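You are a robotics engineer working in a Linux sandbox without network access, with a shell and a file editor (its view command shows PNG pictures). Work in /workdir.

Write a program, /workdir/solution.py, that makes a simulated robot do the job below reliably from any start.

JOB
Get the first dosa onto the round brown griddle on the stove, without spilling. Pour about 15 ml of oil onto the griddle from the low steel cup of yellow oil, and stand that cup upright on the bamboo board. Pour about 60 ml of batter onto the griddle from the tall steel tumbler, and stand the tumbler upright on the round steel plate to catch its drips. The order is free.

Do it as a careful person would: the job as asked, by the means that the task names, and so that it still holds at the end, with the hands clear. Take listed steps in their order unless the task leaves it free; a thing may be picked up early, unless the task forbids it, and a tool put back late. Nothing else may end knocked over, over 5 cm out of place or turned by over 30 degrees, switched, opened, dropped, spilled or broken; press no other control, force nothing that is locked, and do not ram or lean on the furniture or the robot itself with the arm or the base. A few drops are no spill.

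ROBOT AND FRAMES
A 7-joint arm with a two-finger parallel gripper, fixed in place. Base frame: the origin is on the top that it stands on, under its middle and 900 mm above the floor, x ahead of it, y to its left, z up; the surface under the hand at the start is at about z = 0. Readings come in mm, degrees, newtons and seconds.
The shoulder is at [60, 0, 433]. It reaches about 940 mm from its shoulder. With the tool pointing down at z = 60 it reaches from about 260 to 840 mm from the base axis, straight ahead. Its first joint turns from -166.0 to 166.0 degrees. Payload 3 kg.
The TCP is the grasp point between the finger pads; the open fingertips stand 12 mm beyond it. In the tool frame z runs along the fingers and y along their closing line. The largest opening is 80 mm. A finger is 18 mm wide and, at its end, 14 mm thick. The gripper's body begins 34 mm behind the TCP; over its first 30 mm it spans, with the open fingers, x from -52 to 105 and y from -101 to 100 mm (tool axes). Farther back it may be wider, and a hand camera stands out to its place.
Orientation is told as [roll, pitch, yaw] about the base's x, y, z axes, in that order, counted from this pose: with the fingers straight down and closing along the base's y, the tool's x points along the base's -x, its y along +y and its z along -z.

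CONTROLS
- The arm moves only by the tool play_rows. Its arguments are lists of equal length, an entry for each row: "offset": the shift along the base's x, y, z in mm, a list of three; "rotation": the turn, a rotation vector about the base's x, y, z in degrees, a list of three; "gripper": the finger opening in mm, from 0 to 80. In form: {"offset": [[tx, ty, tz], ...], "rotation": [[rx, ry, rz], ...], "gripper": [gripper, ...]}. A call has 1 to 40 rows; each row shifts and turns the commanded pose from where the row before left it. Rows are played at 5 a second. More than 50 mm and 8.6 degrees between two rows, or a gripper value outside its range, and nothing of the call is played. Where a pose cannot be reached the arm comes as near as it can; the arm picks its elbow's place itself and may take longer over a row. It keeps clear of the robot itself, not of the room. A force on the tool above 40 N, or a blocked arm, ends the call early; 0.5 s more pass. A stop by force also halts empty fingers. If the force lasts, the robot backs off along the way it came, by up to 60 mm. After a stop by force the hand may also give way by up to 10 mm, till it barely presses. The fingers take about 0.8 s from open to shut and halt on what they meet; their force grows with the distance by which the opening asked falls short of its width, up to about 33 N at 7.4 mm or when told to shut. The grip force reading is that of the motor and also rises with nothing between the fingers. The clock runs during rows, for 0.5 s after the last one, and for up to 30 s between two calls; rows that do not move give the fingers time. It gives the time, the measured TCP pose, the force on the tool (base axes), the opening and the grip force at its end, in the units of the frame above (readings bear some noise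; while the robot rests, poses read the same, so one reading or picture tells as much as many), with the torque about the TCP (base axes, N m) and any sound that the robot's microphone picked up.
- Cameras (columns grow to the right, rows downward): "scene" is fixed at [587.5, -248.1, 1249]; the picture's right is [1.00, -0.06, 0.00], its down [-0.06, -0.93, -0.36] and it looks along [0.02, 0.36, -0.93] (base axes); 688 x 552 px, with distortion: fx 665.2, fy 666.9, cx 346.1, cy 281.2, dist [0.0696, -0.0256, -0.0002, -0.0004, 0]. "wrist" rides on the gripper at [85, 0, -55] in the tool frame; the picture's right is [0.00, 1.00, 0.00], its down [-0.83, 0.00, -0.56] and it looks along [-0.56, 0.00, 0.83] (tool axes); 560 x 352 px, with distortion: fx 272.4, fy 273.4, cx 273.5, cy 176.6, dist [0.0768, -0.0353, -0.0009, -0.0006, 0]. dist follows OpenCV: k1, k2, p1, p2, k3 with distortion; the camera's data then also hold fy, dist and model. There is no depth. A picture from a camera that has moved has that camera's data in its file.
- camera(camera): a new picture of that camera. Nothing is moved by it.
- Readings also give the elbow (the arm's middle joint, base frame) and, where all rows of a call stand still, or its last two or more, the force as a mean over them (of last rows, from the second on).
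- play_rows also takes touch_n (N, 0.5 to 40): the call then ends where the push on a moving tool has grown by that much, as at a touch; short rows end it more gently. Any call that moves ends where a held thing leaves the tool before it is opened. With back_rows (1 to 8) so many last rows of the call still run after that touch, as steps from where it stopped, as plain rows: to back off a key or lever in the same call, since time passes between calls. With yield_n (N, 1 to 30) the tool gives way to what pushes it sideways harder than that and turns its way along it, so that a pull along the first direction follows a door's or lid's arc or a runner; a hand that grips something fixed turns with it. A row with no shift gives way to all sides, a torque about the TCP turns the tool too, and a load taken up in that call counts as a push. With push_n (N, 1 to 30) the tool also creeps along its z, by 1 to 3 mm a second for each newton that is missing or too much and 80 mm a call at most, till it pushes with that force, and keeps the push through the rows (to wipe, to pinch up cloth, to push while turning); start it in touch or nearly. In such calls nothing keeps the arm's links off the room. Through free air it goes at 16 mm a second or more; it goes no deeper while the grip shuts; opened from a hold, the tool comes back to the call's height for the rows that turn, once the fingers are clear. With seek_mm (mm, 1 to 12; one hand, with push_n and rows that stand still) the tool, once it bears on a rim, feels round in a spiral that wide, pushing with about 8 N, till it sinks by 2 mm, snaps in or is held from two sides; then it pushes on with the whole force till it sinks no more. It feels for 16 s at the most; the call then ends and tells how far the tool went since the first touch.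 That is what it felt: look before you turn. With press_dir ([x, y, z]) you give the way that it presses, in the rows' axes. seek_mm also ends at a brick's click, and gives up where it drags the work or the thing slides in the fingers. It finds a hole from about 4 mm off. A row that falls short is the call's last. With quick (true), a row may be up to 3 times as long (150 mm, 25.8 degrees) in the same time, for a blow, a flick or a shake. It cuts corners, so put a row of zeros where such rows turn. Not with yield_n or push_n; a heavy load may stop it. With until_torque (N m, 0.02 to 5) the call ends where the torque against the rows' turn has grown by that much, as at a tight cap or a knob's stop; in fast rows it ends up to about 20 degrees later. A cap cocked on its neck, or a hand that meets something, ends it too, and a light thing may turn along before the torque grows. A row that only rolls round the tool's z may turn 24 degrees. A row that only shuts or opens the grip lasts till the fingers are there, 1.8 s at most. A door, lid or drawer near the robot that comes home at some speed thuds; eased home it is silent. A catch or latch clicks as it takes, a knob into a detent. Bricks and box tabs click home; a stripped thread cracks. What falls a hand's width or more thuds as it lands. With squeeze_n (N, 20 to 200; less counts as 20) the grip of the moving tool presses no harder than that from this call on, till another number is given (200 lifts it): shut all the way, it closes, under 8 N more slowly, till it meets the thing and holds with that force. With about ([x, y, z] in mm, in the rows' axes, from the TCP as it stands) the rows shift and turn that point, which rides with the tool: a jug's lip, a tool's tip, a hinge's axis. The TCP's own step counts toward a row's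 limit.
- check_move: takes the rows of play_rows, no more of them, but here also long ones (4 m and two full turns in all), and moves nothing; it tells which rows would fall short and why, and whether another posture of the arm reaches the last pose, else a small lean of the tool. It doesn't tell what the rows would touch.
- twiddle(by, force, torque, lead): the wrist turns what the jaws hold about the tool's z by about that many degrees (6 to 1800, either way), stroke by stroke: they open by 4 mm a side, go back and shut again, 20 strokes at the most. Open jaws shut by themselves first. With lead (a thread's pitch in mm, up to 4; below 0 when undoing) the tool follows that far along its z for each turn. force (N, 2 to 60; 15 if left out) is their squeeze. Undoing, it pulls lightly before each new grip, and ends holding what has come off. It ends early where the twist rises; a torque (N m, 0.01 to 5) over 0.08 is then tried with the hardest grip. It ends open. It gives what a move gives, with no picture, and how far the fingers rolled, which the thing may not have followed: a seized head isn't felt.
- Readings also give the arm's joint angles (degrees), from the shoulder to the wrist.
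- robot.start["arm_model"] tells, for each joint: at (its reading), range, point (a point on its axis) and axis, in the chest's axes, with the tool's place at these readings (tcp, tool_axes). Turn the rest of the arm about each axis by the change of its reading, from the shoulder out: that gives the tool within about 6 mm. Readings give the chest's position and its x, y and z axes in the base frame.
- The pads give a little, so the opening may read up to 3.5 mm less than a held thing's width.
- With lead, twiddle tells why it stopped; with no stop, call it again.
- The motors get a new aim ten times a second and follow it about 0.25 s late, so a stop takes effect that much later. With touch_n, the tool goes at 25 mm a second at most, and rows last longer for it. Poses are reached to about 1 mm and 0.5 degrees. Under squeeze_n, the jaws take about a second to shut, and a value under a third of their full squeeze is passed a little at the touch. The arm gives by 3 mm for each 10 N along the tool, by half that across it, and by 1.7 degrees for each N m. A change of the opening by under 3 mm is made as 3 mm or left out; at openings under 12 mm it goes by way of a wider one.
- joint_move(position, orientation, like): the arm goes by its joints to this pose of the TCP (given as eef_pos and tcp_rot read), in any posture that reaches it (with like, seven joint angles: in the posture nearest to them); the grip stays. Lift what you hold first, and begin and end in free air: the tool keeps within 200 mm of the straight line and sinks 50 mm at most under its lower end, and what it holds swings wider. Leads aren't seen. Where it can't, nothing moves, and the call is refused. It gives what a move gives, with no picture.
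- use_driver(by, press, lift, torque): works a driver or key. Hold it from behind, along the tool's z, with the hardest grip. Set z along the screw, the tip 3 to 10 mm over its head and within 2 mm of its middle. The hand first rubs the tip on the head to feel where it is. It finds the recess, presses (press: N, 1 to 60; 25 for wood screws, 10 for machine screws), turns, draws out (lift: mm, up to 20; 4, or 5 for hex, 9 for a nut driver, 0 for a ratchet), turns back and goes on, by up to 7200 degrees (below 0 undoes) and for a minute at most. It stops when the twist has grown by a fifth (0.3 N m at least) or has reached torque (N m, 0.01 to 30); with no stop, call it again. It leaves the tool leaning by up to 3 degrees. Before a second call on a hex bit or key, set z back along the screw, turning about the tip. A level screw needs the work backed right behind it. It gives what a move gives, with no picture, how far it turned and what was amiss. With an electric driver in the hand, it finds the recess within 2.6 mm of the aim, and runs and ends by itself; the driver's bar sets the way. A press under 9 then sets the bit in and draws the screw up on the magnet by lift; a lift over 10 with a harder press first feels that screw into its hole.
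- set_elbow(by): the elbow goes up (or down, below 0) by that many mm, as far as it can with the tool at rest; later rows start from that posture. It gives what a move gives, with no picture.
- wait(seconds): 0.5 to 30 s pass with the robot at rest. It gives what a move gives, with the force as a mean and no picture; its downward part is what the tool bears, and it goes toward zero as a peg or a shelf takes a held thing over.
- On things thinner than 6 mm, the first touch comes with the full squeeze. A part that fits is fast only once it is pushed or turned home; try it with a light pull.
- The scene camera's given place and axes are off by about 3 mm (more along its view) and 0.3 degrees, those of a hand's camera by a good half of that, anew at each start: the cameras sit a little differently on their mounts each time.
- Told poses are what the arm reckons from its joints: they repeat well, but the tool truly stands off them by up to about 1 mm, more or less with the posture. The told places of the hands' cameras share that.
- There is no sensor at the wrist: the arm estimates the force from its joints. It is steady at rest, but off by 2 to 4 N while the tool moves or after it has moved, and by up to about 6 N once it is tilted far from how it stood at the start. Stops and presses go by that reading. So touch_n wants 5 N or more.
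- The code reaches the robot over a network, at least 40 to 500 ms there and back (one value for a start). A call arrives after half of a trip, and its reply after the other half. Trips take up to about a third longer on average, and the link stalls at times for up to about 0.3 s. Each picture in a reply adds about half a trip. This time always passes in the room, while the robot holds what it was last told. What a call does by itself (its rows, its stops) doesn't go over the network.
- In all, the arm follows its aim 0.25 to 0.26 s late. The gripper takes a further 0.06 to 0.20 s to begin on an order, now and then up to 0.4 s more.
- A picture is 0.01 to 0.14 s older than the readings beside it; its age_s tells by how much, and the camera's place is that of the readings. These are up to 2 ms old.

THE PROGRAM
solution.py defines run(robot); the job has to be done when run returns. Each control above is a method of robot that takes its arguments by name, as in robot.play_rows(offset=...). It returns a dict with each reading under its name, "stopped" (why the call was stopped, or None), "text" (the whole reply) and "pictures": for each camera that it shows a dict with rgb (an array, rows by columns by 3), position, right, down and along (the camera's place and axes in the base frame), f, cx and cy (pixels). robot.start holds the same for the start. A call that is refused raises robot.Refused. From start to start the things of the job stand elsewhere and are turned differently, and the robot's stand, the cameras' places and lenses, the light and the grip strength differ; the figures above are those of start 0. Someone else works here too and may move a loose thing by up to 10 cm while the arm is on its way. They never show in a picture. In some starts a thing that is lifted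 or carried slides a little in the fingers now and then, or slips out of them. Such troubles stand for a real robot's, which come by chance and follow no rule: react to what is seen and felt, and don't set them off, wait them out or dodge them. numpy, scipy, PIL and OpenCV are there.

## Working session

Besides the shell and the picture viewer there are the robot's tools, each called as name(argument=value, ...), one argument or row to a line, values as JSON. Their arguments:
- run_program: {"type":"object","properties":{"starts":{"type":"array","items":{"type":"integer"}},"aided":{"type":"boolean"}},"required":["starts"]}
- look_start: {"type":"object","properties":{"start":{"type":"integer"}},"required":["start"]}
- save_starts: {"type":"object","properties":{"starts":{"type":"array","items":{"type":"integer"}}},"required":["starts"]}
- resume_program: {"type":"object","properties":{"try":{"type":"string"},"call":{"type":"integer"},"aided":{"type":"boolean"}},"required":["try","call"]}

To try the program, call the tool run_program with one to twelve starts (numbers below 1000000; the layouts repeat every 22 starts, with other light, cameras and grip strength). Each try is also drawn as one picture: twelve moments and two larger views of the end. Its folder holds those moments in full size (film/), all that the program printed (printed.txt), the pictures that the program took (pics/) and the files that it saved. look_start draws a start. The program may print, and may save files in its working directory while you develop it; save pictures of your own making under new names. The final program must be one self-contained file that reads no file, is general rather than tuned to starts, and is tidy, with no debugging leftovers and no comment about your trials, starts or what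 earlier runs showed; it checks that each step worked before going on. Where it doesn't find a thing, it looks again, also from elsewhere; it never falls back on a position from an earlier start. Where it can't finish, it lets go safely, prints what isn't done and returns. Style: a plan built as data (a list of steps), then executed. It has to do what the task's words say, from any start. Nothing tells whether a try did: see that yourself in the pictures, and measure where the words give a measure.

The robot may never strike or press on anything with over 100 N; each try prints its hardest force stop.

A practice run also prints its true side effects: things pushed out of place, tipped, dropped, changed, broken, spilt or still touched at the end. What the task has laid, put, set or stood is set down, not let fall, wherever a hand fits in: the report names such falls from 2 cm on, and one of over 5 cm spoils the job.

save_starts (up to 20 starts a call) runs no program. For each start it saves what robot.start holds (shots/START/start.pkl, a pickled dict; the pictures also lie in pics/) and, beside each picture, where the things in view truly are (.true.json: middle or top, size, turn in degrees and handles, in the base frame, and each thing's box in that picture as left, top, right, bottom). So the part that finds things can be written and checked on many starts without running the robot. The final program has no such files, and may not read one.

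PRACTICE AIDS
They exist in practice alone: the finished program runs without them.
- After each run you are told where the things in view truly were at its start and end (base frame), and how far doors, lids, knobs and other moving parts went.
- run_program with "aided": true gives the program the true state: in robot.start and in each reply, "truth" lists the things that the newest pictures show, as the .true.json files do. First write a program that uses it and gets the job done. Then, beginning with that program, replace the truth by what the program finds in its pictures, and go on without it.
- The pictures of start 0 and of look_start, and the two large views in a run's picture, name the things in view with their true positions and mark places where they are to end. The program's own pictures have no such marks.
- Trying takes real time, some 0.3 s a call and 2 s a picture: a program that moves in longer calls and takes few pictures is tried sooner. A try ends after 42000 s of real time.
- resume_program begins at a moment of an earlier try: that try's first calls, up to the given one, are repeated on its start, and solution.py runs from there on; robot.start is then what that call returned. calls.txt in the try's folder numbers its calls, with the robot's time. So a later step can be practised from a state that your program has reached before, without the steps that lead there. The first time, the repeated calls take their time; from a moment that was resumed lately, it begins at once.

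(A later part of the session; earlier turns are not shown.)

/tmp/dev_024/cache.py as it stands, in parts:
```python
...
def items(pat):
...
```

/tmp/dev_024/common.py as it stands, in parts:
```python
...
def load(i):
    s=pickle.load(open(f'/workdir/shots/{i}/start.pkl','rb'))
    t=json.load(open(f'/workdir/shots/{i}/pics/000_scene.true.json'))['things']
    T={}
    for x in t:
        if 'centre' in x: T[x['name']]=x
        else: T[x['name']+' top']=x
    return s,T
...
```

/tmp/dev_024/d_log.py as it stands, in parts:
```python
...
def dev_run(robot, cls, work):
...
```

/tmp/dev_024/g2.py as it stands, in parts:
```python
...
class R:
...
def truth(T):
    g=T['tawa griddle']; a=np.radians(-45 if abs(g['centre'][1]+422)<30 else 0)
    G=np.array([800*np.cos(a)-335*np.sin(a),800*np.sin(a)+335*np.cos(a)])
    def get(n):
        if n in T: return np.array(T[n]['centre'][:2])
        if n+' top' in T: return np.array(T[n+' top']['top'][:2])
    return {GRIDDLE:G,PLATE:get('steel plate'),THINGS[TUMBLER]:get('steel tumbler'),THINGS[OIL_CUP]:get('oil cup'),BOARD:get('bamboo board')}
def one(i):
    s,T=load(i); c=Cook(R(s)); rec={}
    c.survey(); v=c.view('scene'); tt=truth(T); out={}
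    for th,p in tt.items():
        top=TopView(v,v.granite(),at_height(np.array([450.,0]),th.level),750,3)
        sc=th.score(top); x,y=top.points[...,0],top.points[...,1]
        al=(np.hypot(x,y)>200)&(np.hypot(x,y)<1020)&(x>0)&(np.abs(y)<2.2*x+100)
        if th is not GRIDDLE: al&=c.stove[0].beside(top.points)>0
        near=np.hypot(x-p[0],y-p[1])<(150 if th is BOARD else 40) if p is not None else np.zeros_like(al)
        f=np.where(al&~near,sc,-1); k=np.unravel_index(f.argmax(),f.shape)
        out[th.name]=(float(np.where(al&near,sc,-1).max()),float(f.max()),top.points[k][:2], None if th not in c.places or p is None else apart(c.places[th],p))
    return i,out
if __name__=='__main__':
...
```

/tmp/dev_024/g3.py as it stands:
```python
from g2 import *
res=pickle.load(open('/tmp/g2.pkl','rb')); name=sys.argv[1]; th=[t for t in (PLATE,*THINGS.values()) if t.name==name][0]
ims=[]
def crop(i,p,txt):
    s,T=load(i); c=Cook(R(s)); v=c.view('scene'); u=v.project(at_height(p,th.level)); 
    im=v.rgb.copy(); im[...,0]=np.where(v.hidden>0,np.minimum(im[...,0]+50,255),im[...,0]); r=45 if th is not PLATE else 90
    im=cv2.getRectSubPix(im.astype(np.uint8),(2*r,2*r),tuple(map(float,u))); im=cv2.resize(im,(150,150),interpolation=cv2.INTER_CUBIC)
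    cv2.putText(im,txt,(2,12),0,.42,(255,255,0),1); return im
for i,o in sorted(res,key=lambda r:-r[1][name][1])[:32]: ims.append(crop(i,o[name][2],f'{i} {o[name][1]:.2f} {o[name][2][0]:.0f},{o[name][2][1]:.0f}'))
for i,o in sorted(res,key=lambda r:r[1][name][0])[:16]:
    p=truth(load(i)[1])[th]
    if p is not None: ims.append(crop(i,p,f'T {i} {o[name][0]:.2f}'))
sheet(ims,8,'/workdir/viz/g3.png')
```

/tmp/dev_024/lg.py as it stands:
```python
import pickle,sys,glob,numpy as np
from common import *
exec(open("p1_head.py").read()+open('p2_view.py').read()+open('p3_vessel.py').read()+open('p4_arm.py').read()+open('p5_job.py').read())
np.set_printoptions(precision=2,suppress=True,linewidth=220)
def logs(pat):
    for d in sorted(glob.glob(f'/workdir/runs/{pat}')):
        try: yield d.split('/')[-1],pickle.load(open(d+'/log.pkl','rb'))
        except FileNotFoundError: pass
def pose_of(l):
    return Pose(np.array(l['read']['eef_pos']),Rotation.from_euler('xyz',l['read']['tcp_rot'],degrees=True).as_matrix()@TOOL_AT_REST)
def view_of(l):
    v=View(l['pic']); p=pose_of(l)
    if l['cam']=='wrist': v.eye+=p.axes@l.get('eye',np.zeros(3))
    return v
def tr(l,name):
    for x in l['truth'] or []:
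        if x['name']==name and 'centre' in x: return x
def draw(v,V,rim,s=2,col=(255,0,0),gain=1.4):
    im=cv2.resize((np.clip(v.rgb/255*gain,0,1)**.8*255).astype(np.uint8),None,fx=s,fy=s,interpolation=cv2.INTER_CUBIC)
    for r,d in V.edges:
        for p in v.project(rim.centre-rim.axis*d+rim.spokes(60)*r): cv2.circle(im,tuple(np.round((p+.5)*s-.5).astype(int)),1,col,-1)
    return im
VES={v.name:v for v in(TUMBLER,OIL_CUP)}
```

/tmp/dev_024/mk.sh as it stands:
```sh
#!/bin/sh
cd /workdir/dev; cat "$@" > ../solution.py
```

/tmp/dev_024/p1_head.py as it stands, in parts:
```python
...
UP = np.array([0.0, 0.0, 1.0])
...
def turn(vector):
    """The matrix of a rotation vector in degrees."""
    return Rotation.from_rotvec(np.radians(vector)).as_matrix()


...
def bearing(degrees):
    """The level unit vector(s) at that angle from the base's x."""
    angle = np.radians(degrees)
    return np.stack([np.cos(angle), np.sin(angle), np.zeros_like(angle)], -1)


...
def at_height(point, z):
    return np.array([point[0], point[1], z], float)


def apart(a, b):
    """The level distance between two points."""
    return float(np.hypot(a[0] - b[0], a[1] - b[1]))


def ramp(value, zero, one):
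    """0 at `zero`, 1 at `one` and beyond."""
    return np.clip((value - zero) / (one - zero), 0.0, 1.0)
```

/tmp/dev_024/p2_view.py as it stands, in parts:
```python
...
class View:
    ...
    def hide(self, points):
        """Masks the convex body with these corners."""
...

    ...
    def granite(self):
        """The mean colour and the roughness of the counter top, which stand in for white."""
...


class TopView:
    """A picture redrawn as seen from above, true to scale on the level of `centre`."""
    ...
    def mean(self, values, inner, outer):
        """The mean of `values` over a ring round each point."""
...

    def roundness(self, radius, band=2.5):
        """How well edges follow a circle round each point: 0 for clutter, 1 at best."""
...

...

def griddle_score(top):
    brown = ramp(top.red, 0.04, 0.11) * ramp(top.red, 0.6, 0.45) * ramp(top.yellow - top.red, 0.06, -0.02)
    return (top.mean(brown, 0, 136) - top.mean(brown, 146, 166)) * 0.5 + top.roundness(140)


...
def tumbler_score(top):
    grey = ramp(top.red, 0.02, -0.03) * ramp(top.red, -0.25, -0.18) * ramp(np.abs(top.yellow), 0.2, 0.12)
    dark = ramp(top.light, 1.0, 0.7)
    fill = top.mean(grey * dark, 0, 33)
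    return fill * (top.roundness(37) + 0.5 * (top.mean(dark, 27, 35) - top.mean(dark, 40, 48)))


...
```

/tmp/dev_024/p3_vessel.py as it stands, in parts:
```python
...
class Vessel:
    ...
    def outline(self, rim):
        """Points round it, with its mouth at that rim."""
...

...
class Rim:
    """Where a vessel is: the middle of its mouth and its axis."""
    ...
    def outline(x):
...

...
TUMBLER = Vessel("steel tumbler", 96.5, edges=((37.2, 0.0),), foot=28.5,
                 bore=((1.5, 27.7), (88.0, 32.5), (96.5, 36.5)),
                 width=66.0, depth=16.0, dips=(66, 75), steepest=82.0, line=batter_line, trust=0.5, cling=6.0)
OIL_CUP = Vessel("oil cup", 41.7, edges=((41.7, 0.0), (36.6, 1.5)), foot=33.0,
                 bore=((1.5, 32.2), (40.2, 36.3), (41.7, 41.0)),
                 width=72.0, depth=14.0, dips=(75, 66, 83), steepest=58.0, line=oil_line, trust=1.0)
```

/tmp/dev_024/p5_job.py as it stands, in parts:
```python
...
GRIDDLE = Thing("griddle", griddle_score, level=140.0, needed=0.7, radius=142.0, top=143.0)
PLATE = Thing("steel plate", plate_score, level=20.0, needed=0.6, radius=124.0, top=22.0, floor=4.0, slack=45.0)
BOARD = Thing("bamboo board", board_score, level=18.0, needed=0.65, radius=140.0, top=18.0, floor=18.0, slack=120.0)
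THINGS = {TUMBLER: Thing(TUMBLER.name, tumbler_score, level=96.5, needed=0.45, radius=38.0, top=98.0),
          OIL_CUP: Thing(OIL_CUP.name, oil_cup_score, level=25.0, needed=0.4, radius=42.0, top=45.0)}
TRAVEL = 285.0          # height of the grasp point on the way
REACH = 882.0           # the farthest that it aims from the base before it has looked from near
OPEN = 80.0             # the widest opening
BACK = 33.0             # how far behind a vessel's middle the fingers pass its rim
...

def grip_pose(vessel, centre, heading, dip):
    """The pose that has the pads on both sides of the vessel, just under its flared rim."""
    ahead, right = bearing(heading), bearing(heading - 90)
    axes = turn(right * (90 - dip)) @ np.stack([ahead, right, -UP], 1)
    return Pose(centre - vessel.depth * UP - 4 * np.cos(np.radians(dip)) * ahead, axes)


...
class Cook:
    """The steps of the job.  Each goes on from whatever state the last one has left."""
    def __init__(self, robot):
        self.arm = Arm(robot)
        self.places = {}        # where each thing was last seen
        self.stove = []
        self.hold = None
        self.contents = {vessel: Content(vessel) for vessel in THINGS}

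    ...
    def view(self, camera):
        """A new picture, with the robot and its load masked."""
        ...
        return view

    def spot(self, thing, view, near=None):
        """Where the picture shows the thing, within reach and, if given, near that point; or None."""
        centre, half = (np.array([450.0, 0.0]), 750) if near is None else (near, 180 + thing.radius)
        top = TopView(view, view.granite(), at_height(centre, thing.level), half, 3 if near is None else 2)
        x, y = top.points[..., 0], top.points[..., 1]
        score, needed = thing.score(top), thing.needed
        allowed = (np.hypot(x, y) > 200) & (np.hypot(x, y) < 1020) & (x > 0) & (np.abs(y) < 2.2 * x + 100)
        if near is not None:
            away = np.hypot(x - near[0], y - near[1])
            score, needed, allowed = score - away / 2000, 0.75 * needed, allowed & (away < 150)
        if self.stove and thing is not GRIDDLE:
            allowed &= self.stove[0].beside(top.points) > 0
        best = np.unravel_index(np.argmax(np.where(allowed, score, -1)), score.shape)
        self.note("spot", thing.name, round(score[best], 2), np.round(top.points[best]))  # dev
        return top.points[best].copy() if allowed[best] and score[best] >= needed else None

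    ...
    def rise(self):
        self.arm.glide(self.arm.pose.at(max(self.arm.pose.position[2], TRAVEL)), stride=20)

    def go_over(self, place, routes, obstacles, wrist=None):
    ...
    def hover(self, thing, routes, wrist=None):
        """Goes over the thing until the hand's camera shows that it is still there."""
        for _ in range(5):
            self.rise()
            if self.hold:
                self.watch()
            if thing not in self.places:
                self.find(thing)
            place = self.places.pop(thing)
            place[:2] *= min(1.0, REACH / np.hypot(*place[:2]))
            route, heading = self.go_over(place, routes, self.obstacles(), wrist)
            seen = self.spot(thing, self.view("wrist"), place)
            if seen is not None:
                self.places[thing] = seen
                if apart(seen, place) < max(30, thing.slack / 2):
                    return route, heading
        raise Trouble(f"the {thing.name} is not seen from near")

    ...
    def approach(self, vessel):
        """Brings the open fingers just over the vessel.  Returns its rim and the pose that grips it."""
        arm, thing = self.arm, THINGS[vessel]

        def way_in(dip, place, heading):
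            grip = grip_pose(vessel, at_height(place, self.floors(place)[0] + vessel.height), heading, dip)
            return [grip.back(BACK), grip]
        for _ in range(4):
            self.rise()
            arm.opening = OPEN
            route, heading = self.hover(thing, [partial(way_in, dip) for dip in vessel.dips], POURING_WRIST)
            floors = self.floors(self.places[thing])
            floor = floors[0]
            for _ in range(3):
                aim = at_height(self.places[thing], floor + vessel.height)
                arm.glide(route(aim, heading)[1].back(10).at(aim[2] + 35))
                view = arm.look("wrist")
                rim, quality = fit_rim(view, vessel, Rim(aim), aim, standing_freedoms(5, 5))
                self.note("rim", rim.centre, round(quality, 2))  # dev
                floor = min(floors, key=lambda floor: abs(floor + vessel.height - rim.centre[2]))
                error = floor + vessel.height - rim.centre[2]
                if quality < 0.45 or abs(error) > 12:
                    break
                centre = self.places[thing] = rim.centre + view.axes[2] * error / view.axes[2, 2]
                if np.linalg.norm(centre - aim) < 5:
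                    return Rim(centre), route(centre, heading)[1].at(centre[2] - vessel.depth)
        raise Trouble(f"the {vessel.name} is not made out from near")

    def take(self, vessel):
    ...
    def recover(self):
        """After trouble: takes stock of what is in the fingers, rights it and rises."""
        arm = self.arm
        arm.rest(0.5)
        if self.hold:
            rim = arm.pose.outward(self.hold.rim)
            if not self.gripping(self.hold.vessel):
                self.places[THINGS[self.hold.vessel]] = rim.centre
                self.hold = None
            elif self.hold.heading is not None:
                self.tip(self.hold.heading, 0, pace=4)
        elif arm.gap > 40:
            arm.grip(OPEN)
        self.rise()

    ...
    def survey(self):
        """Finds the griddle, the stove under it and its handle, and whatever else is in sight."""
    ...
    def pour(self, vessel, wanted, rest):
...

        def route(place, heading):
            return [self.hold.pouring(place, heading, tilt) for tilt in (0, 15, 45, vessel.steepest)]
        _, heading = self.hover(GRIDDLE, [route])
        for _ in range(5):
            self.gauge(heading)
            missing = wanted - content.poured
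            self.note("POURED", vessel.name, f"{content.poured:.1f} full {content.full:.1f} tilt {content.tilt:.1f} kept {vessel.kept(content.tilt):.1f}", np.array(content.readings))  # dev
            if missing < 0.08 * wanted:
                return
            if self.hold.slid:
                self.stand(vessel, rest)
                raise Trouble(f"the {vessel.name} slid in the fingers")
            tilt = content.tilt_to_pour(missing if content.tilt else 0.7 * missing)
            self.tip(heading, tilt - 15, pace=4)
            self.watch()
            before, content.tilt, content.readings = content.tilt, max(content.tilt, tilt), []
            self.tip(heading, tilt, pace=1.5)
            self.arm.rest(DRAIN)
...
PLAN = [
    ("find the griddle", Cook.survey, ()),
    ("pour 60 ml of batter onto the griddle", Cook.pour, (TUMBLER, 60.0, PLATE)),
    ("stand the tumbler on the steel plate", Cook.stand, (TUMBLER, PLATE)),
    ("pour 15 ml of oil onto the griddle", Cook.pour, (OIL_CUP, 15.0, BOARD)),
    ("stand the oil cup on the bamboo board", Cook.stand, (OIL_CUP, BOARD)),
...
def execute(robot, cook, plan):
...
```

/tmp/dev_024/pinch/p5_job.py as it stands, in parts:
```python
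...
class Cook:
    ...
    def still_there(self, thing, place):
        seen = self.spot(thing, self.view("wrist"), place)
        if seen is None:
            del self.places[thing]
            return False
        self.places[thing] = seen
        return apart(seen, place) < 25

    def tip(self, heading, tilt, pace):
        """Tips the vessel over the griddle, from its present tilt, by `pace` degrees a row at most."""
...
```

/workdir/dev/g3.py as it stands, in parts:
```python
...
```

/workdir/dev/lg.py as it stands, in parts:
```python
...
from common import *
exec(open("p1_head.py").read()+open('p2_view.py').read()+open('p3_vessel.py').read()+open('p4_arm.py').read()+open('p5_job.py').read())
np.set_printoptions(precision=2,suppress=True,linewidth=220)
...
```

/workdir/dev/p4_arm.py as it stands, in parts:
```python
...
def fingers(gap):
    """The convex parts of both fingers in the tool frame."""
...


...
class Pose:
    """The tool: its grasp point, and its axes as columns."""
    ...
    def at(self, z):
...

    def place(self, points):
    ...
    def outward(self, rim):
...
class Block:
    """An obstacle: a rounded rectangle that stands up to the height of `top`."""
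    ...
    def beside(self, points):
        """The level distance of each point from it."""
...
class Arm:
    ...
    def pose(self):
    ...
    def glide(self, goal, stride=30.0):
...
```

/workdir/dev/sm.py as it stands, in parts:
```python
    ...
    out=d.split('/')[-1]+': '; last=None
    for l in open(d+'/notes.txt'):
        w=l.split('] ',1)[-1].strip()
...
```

View /workdir/viz/g4.png

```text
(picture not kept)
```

```bash
cd /workdir/dev; grep -n "forearm" p4_arm.py; head -14 ../runs/024_start104/notes.txt; grep -H "spot griddle" ../runs/024*/notes.txt | grep -v " p0 " | sed 's/.*start//;s/notes.txt//' | tr '\n' ' '; python g3.py 'steel tumbler'
```

```text
221:        forearm = points[5] + 85 * axes[5]      # it runs along one side of the wrist
222:        chain = [np.zeros(3), *points[:4], forearm, points[5], pose.place(-245 * UP), pose.place(-120 * UP)]
[1 p0 t0] spot griddle 1.23 [801. 336. 140.]
[1 p0 t0] stove 358.0 320.0
[1 p0 t0] spot steel plate 1.28 [315. -45.  20.]
[1 p0 t0] spot bamboo board 1.0 [378. 291.  18.]
[1 p0 t0] spot steel tumbler 0.82 [ 597. -519.   96.]
[1 p0 t0] spot oil cup 1.0 [801.   6.  25.]
[1 p0 t0] go 0 225 45 [324.35  25.  ]
[3 p1 t6] spot steel tumbler 0.0 [ 597. -519.   96.]
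[4 p2 t6] spot steel tumbler 0.78 [606.  48.  96.]
[4 p2 t6] go 0 275 50 [41.81 25.  ]
[6 p3 t13] spot steel tumbler 0.88 [604.  46.  96.]
[8 p4 t16] rim [604.95  47.    98.92] 0.9
[12 p5 t25] pinch 67.6 [ 0.33 -0.05  1.  ] [-0.88 -0.27  0.85] q 1.04 tilt 0.6
[13 p6 t25] held 67.6 [  8.01  -0.01 -13.98] [24.06 -0.76] q 1.05 tilt 0.7 level 45.0 ml 114.4
100/:[17 p7 t39] spot griddle 1.16 [802. 336. 140.] 100/:[74 p30 t180] spot griddle 0.84 [800. 336. 140.] 101/:[16 p7 t31] spot griddle 1.08 [801. 334. 140.] 101/:[73 p30 t156] spot griddle 0.85 [801. 338. 140.] 102/:[16 p7 t33] spot griddle 1.06 [803. 334. 140.] 102/:[73 p30 t169] spot griddle 0.72 [801. 334. 140.] 104/:[19 p9 t40] spot griddle 1.16 [801. 336. 140.] 104/:[77 p32 t182] spot griddle 0.73 [801. 336. 140.] 105/:[16 p7 t29] spot griddle 1.12 [ 803. -331.  140.] 105/:[75 p30 t164] spot griddle 0.84 [ 803. -333.  140.] 106/:[16 p7 t33] spot griddle 1.02 [804. 333. 140.] 106/:[73 p30 t170] spot griddle 0.76 [802. 335. 140.] 107/:[16 p7 t33] spot griddle 1.07 [800. 336. 140.] 107/:[73 p30 t163] spot griddle 0.73 [800. 332. 140.] 108/:[16 p7 t32] spot griddle 1.09 [802. 334. 140.] 108/:[73 p30 t165] spot griddle 0.75 [802. 334. 140.] 109/:[16 p7 t34] spot griddle 1.11 [801. 333. 140.] 109/:[75 p30 t181] spot griddle 0.6 [801. 331. 140.] 109/:[117 p49 t265] spot griddle 0.73 [801. 331. 140.] 110/:[16 p7 t31] spot griddle 1.11 [799. 338. 140.] 110/:[73 p30 t154] spot griddle 0.75 [801. 336. 140.] 111/:[16 p7 t34] spot griddle 1.11 [802. 336. 140.] 111/:[73 p30 t174] spot griddle 0.74 [802. 336. 140.] 
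```

View /workdir/viz/g3.png

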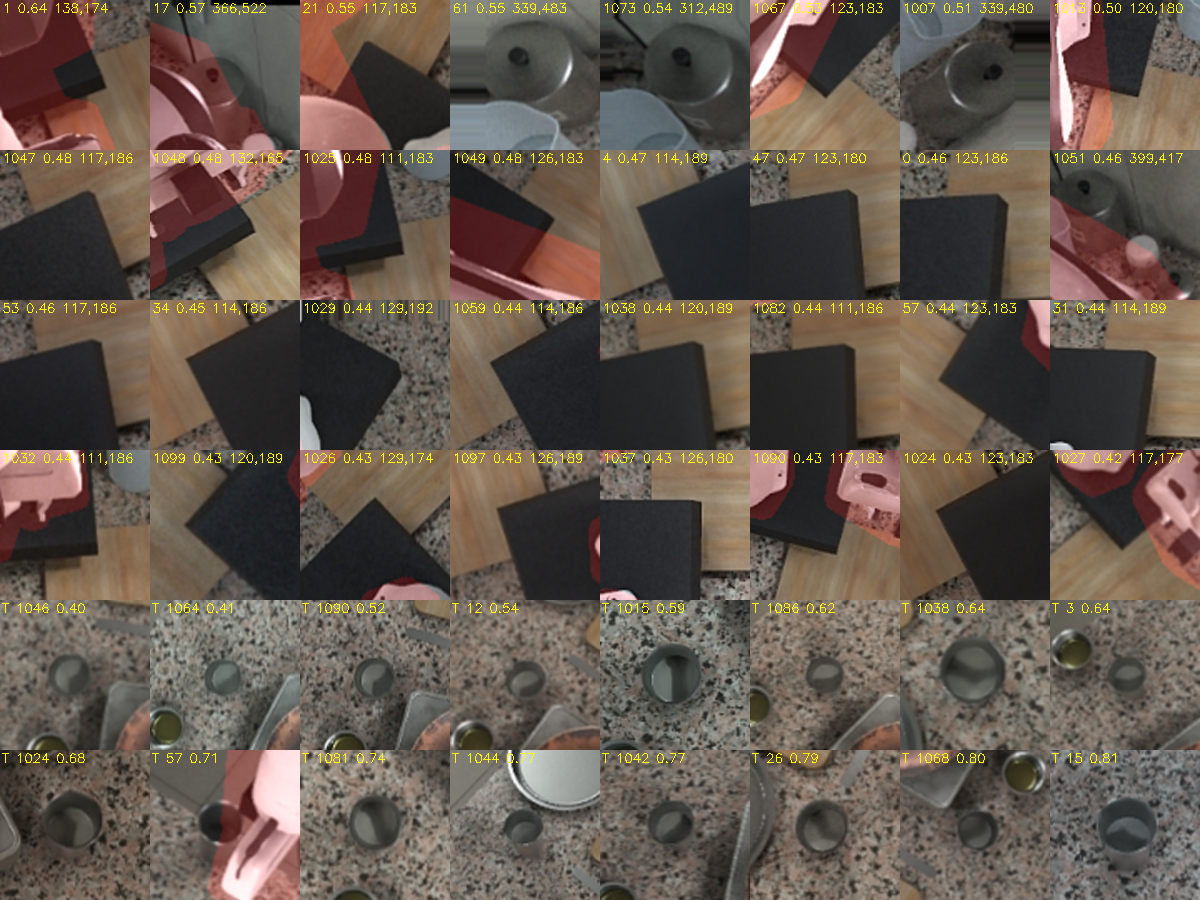

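```bash
cd /workdir/dev; cat > g5.py <<'E'
from g2 import *
def variants(top):
    grey = ramp(top.red, 0.02, -0.03) * ramp(top.red, -0.25, -0.18) * ramp(np.abs(top.yellow), 0.2, 0.12)
    dark = ramp(top.light, 1.0, 0.7); dim=ramp(top.light,1.35,0.95)
    ro=top.roundness(37); ring=top.mean(dark, 27, 35) - top.mean(dark, 40, 48)
    gd=grey*dark; gm=grey*dim
    f0=top.mean(gd,0,33); f1=top.mean(gm,0,33)
    ring1=top.mean(gm,27,35)-top.mean(gm,40,50)
    return {'old':f0*(ro+.5*ring),'dim':f1*(ro+.5*ring),'dim,gring':f1*(ro+.5*ring1),'dim,ro':f1*ro*1.5,'dim,both':f1*(ro+.25*ring+.25*ring1), 'dim,.25':f1*(1.25*ro+.25*ring)}
def rate(v,p,centre,half,step,stove):
    top=TopView(v,v.granite(),at_height(centre,96.5),half,step); x,y=top.points[...,0],top.points[...,1]
    al=(np.hypot(x,y)>245)&(np.hypot(x,y)<1020)&(x>0)&(np.abs(y)<2.2*x+100)
    if stove: al&=stove[0].beside(top.points)>0
    near=np.hypot(x-p[0],y-p[1])<40
    return {k:(float(np.where(near,s,-1).max()),float(np.where(al&~near,s,-1).max())) for k,s in variants(top).items()}
def one(i):
    s,T=load(i); c=Cook(R(s)); p=truth(T)[THINGS[TUMBLER]]
    if p is None: return None
    g=truth(T)[GRIDDLE]; a=-45 if g[1]<0 else 0
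    st=[Block(at_height(at_height(g,0)+170*bearing(a),97),5.,(302,166),a)]
    return i,rate(c.view('scene'),p,np.array([450.,0]),750,3,st)
def wr(d):
    out=[]
    try: L=pickle.load(open(d+'/log.pkl','rb'))
    except Exception: return out
    for l in open(d+'/notes.txt'):
        m=re.match(r'\[\d+ p(\d+) t\d+\] spot steel tumbler (\S+) \[(.*?)\]',l)
        if m and float(m[2])>.5 and L[int(m[1])]['cam']=='wrist':
            e=L[int(m[1])]; v=view_of(e); P=pose_of(e)
            for part in fingers(e['read']['finger_gap']): v.hide(P.place(part))
            p=np.array(list(map(float,m[3].split()))); out.append((d[-11:],rate(v,p,p,218,2,None)))
    return out
import re
if __name__=='__main__':
    ids=sorted(int(d) for d in os.listdir('/workdir/shots'))
    with Pool(2) as P: res=[r for r in P.map(one,ids) if r]; w=sum(P.map(wr,glob.glob('/workdir/runs/01[89]*')+glob.glob('/workdir/runs/02*')),[])
    for nm,res in (('scene',res),('wrist',w)):
      print(nm,len(res))
      for k in res[0][1]:
        t=np.array([o[k][0] for i,o in res]); f=np.array([o[k][1] for i,o in res])
        print(f'{k:10}','true',np.sort(t)[:5],np.median(t).round(2),'false',np.median(f).round(2),np.sort(f)[-5:],'gap',np.sort(t-f)[:4])
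E
time python g5.py
cat > g6.py <<'E'
from g2 import *
def variants(top):
    brown = ramp(top.red, 0.04, 0.11) * ramp(top.red, 0.6, 0.45) * ramp(top.yellow - top.red, 0.06, -0.02)
    ro=top.roundness(140); o=top.mean(brown,146,166)
    return {'old':(top.mean(brown,0,136)-o)*.5+ro,'ring100':(top.mean(brown,100,136)-o)*.5+ro,'ring112':(top.mean(brown,112,136)-o)*.5+ro,'ro':ro}
def rate(v,p):
    top=TopView(v,v.granite(),np.array([450.,0,140]),750,3); x,y=top.points[...,0],top.points[...,1]
    al=(np.hypot(x,y)>245)&(np.hypot(x,y)<1020)&(x>0)&(np.abs(y)<2.2*x+100); near=np.hypot(x-p[0],y-p[1])<40
    return {k:(float(np.where(near,s,-1).max()),float(np.where(al&~near,s,-1).max())) for k,s in variants(top).items()}
def one(i):
    s,T=load(i); return 'clean',rate(Cook(R(s)).view('scene'),truth(T)[GRIDDLE])
def wr(d):
    L=pickle.load(open(d+'/log.pkl','rb')); out=[]; p=np.array([803,-331] if '105' in d else [800,335])
    for l in open(d+'/notes.txt'):
        m=re.match(r'\[\d+ p(\d+) t(\d+)\] spot griddle',l)
        if m and int(m[1])>0:
            e=L[int(m[1])]; v=view_of(e); P=pose_of(e)
            for part in fingers(e['read']['finger_gap']): v.hide(P.place(part))
            v.hide(VES[e['hold'][0]].outline(P.outward(Rim(*e['hold'][1:]))))
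            out.append(('wrist puddle' if int(m[2])>100 else 'wrist',rate(v,p)))
    import json
    fs=sorted(glob.glob(d+'/film/*scene*.json'))
    return out
if __name__=='__main__':
    ids=sorted(int(d) for d in os.listdir('/workdir/shots'))[::2]
    with Pool(2) as P: res=P.map(one,ids)+sum(P.map(wr,glob.glob('/workdir/runs/024*')),[])
    for nm in ('clean','wrist','wrist puddle'):
      r=[o for n,o in res if n==nm]; print(nm,len(r))
      for k in r[0]:
        t=np.array([o[k][0] for o in r]); f=np.array([o[k][1] for o in r])
        print(f'{k:10}','true',np.sort(t)[:3],np.median(t).round(2),'false',np.median(f).round(2),np.sort(f)[-3:])
E
time python g6.py; ls ../runs/024_start109/film | head -5
```

```text
scene 160
old        true [0.4  0.41 0.52 0.54 0.59] 1.11 false 0.19 [0.46 0.51 0.54 0.55 0.57] gap [0.22 0.27 0.3  0.32]
dim        true [0.71 0.73 0.78 0.78 0.81] 1.15 false 0.27 [0.5  0.51 0.54 0.59 0.6 ] gap [0.44 0.45 0.47 0.49]
dim,gring  true [0.66 0.76 0.77 0.78 0.79] 1.06 false 0.3 [0.48 0.48 0.49 0.54 0.6 ] gap [0.29 0.44 0.48 0.51]
dim,ro     true [0.75 0.76 0.76 0.81 0.83] 1.15 false 0.34 [0.59 0.61 0.61 0.62 0.64] gap [0.39 0.41 0.43 0.44]
dim,both   true [0.69 0.75 0.77 0.78 0.8 ] 1.1 false 0.28 [0.46 0.47 0.49 0.5  0.6 ] gap [0.36 0.47 0.5  0.51]
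dim,.25    true [0.73 0.73 0.77 0.79 0.82] 1.14 false 0.3 [0.52 0.56 0.57 0.59 0.59] gap [0.42 0.46 0.46 0.48]
wrist 74
old        true [0.59 0.6  0.62 0.62 0.64] 0.97 false 0.28 [0.49 0.5  0.5  0.51 0.53] gap [0.33 0.33 0.38 0.38]
dim        true [0.83 0.85 0.86 0.86 0.89] 1.11 false 0.35 [0.54 0.54 0.55 0.56 0.59] gap [0.44 0.5  0.52 0.54]
dim,gring  true [0.62 0.62 0.66 0.68 0.7 ] 1.08 false 0.38 [0.53 0.53 0.55 0.56 0.62] gap [0.31 0.32 0.33 0.33]
dim,ro     true [0.77 0.78 0.89 0.91 0.92] 1.05 false 0.41 [0.57 0.57 0.63 0.64 0.65] gap [0.26 0.28 0.39 0.42]
dim,both   true [0.73 0.74 0.76 0.81 0.82] 1.1 false 0.35 [0.53 0.53 0.53 0.57 0.59] gap [0.43 0.43 0.43 0.44]
dim,.25    true [0.81 0.83 0.88 0.89 0.91] 1.08 false 0.36 [0.51 0.54 0.57 0.58 0.61] gap [0.36 0.39 0.49 0.5 ]
00_0s.png
01_12s.png
02_39s.png
03_62s.png
04_83s.png
real	0m18.528s
user	0m30.504s
sys	0m4.279s
multiprocessing.pool.RemoteTraceback: 
"""
Traceback (most recent call last):
  File "/workdir/dev/g6.py", line 15, in wr
    m=re.match(r'\[\d+ p(\d+) t(\d+)\] spot griddle',l)
      ^^
NameError: name 're' is not defined. Did you forget to import 're'?
"""

The above exception was the direct cause of the following exception:

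Traceback (most recent call last):
  File "/workdir/dev/g6.py", line 26, in <module>
    with Pool(2) as P: res=P.map(one,ids)+sum(P.map(wr,glob.glob('/workdir/runs/024*')),[])
                                              ~~~~~^^^^^^^^^^^^^^^^^^^^^^^^^^^^^^^^^^^^
NameError: name 're' is not defined

real	0m7.331s
user	0m12.214s
sys	0m1.536s
```

```bash
cd /workdir/dev; sed -i '1a import re' g6.py; time python g6.py
```

```text
clean 80
old        true [1.15 1.16 1.16] 1.27 false 0.54 [0.6  0.62 0.63]
ring100    true [1.18 1.2  1.2 ] 1.28 false 0.46 [0.54 0.54 0.55]
ring112    true [1.17 1.19 1.2 ] 1.27 false 0.43 [0.51 0.52 0.54]
ro         true [0.7  0.72 0.73] 0.8 false 0.37 [0.51 0.52 0.54]
wrist 11
old        true [1.07 1.08 1.11] 1.14 false 0.55 [0.56 0.59 0.59]
ring100    true [1.07 1.11 1.11] 1.17 false 0.52 [0.53 0.53 0.55]
ring112    true [1.04 1.08 1.09] 1.13 false 0.48 [0.5  0.5  0.52]
ro         true [0.67 0.67 0.68] 0.72 false 0.32 [0.33 0.36 0.36]
wrist puddle 12
old        true [0.62 0.74 0.74] 0.76 false 0.41 [0.42 0.43 0.43]
ring100    true [0.77 0.92 0.92] 0.94 false 0.43 [0.47 0.47 0.49]
ring112    true [0.76 0.91 0.91] 0.94 false 0.43 [0.48 0.48 0.52]
ro         true [0.5  0.58 0.59] 0.61 false 0.35 [0.38 0.39 0.39]
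real	0m9.088s
user	0m15.034s
sys	0m1.961s
```

```bash
cd /workdir/dev; python - <<'E'
def sub(f,*pairs):
    s=open(f).read()
    for a,b in pairs:
        assert s.count(a)==1,(f,a,s.count(a))
        s=s.replace(a,b)
    open(f,'w').write(s)
sub('p2_view.py',
('''def griddle_score(top):
''','''def griddle_score(top):
    """A brown disc, whose middle may be covered with batter."""
'''),
('top.mean(brown, 0, 136)','top.mean(brown, 100, 136)'),
('fill = top.mean(grey * dark, 0, 33)','fill = top.mean(grey * ramp(top.light, 1.35, 0.95), 0, 33)'))
sub('p5_job.py',
('tumbler_score, level=96.5, needed=0.45','tumbler_score, level=96.5, needed=0.63'),
('''REACH = 882.0           # the farthest that it aims from the base before it has looked from near
''','''REACH = (275.0, 882.0)  # how near to the base and how far from it the grasp point goes on the way
'''),
('''def grip_pose(''','''def within_reach(point):
    reach = np.hypot(point[0], point[1])
    return at_height(point * np.clip(reach, *REACH) / reach, point[2])


def grip_pose('''),
('''        self.stove = []
''','''        self.decoys = []        # (thing, place): it seemed to be there, but a look from near did not show it
        self.stove = []
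'''),
('''        allowed = (np.hypot(x, y) > 200) &''','''        for decoy in (place for other, place in self.decoys if other is thing):
            score = score - 0.15 * (np.hypot(x - decoy[0], y - decoy[1]) < 50)
        allowed = (np.hypot(x, y) > 245) &'''),
('''        self.arm.glide(self.arm.pose.at(max(self.arm.pose.position[2], TRAVEL)), stride=20)
''','''        pose = self.arm.pose
        self.arm.glide(Pose(within_reach(pose.position), pose.axes).at(max(pose.position[2], TRAVEL)), stride=20)
'''),
('''            place = self.places.pop(thing)
            place[:2] *= min(1.0, REACH / np.hypot(*place[:2]))
''','''            place = within_reach(self.places.pop(thing))
'''),
('''            if seen is not None:
                self.places[thing] = seen
                if apart(seen, place) < max(30, thing.slack / 2):
                    return route, heading
''','''            if seen is None:
                self.decoys.append((thing, place))
                continue
            self.places[thing] = seen
            if apart(within_reach(seen), place) < max(30, thing.slack / 2):
                return route, heading
'''),
('''.at(centre[2] - vessel.depth)
''','''.at(centre[2] - vessel.depth)
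            self.decoys.append((thing, self.places.pop(thing)))
'''),
('elif self.hold.heading is not None:','elif self.hold.heading is not None and GRIDDLE in self.places:'),
('''            if missing < 0.08 * wanted:
''','''            if missing < 0.08 * wanted:
                print(f"About {content.poured:.0f} ml poured from the {vessel.name}.")
'''))
E
grep -n "REACH" p5_job.py k*.py | head; python - <<'E'
s=open('/workdir/dev/g2.py').read()
s=s.replace("np.hypot(x,y)>200","np.hypot(x,y)>245").replace("    return i,out","    a=-45 if tt[GRIDDLE][1]<0 else 0\n    out['stove']=((c.stove[0].heading-a+180)%360-180,(c.stove[3].heading-a+38+180)%360-180)\n    return i,out")
s+="    e=np.array([o['stove'] for i,o in res]); print('stove err',e.min(0),e.max(0),[(i,o['stove']) for i,o in res if max(map(abs,o['stove']))>5])\n    for th in (GRIDDLE,PLATE,*THINGS.values()): print(th.name,np.sort([o[th.name][3] for i,o in res if o[th.name][3] is not None])[-5:])\n"
open('/workdir/dev/g2.py','w').write(s)
E
time python g2.py
```

```text
p5_job.py:25:REACH = (275.0, 882.0)  # how near to the base and how far from it the grasp point goes on the way
p5_job.py:34:    return at_height(point * np.clip(reach, *REACH) / reach, point[2])
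griddle need 0.7 true pct [1.2  1.21 1.27] false pct [0.45 0.51 0.55 0.61] notfound 0
   wrong []
steel plate need 0.6 true pct [0.05 1.05 1.22] false pct [0.46 0.55 0.65 0.75] notfound 9
   wrong []
bamboo board need 0.65 true pct [-1.    0.78  1.  ] false pct [0.82 0.86 0.99 1.  ] notfound 6
   wrong [(11, -1.0, 0.75, [423.0, 312.0]), (25, -1.0, 1.0, [369.0, 300.0]), (42, -1.0, 1.0, [372.0, 294.0]), (1028, -1.0, 1.0, [378.0, 297.0]), (1039, -1.0, 0.86, [387.0, 333.0]), (1065, -1.0, 0.92, [393.0, 318.0]), (1069, -1.0, 1.0, [369.0, 297.0]), (1085, -1.0, 0.91, [387.0, 252.0])]
steel tumbler need 0.63 true pct [0.78 0.98 1.15] false pct [0.27 0.38 0.51 0.6 ] notfound 0
   wrong []
oil cup need 0.4 true pct [0.93 0.96 0.99] false pct [0.03 0.09 0.19 0.35] notfound 0
   wrong []
stove err [-2. -3.] [0. 2.] []
griddle [12.08 13.04 13.04 14.04 17.03]
steel plate [15.3  15.56 15.65 16.4  17.89]
steel tumbler [13.04 14.   14.14 14.87 14.87]
oil cup [13.15 13.34 14.14 15.3  17.69]
real	1m42.986s
user	3m6.072s
sys	0m13.237s
```

```bash
cd /workdir/dev; sed -i 's/\[:32\]/[:16]/' g3.py; python g3.py 'steel plate'
```

```text
(no output)
```

View /workdir/viz/g3.png

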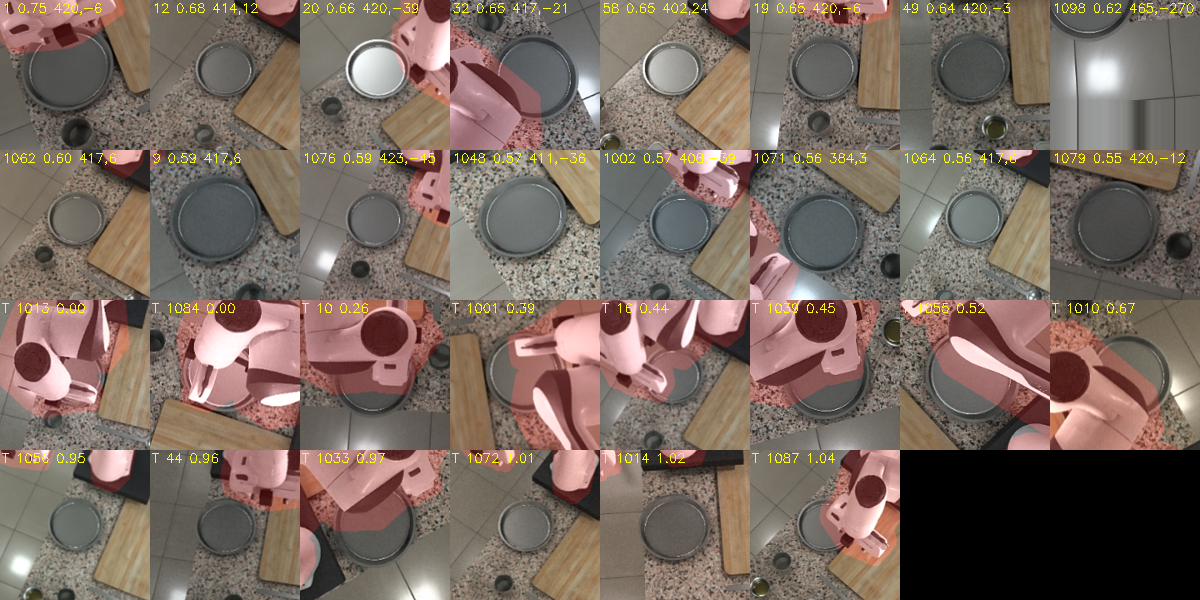

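```bash
cd /workdir/dev; cat > d8.py <<'E'
def work(c):
    c.survey()
    a = -45 if c.places[GRIDDLE][1] < 0 else 0
    k = int(c.places[THINGS[TUMBLER]][0]) % 3 if a == 0 else 3
    false = [(130, 230), (571, 400), (200, 480), (-83, 413)][k]
    c.places[THINGS[TUMBLER]] = turn(a * UP) @ np.array([*false, 96.5])
    c.places.pop(PLATE, None); c.places.pop(BOARD, None); c.places.pop(THINGS[OIL_CUP], None)
    execute(c.spy, c, [PLAN[2], PLAN[4]])
    print(k, [(t.name, p.round()) for t, p in c.decoys])
def run(robot): dev_run(robot, Cook, work)
E
./mk.sh p1_head.py p2_view.py p3_vessel.py p4_arm.py p5_job.py d_log.py d8.py; cd ..; python -c "import solution"
```

```text
(no output)
```

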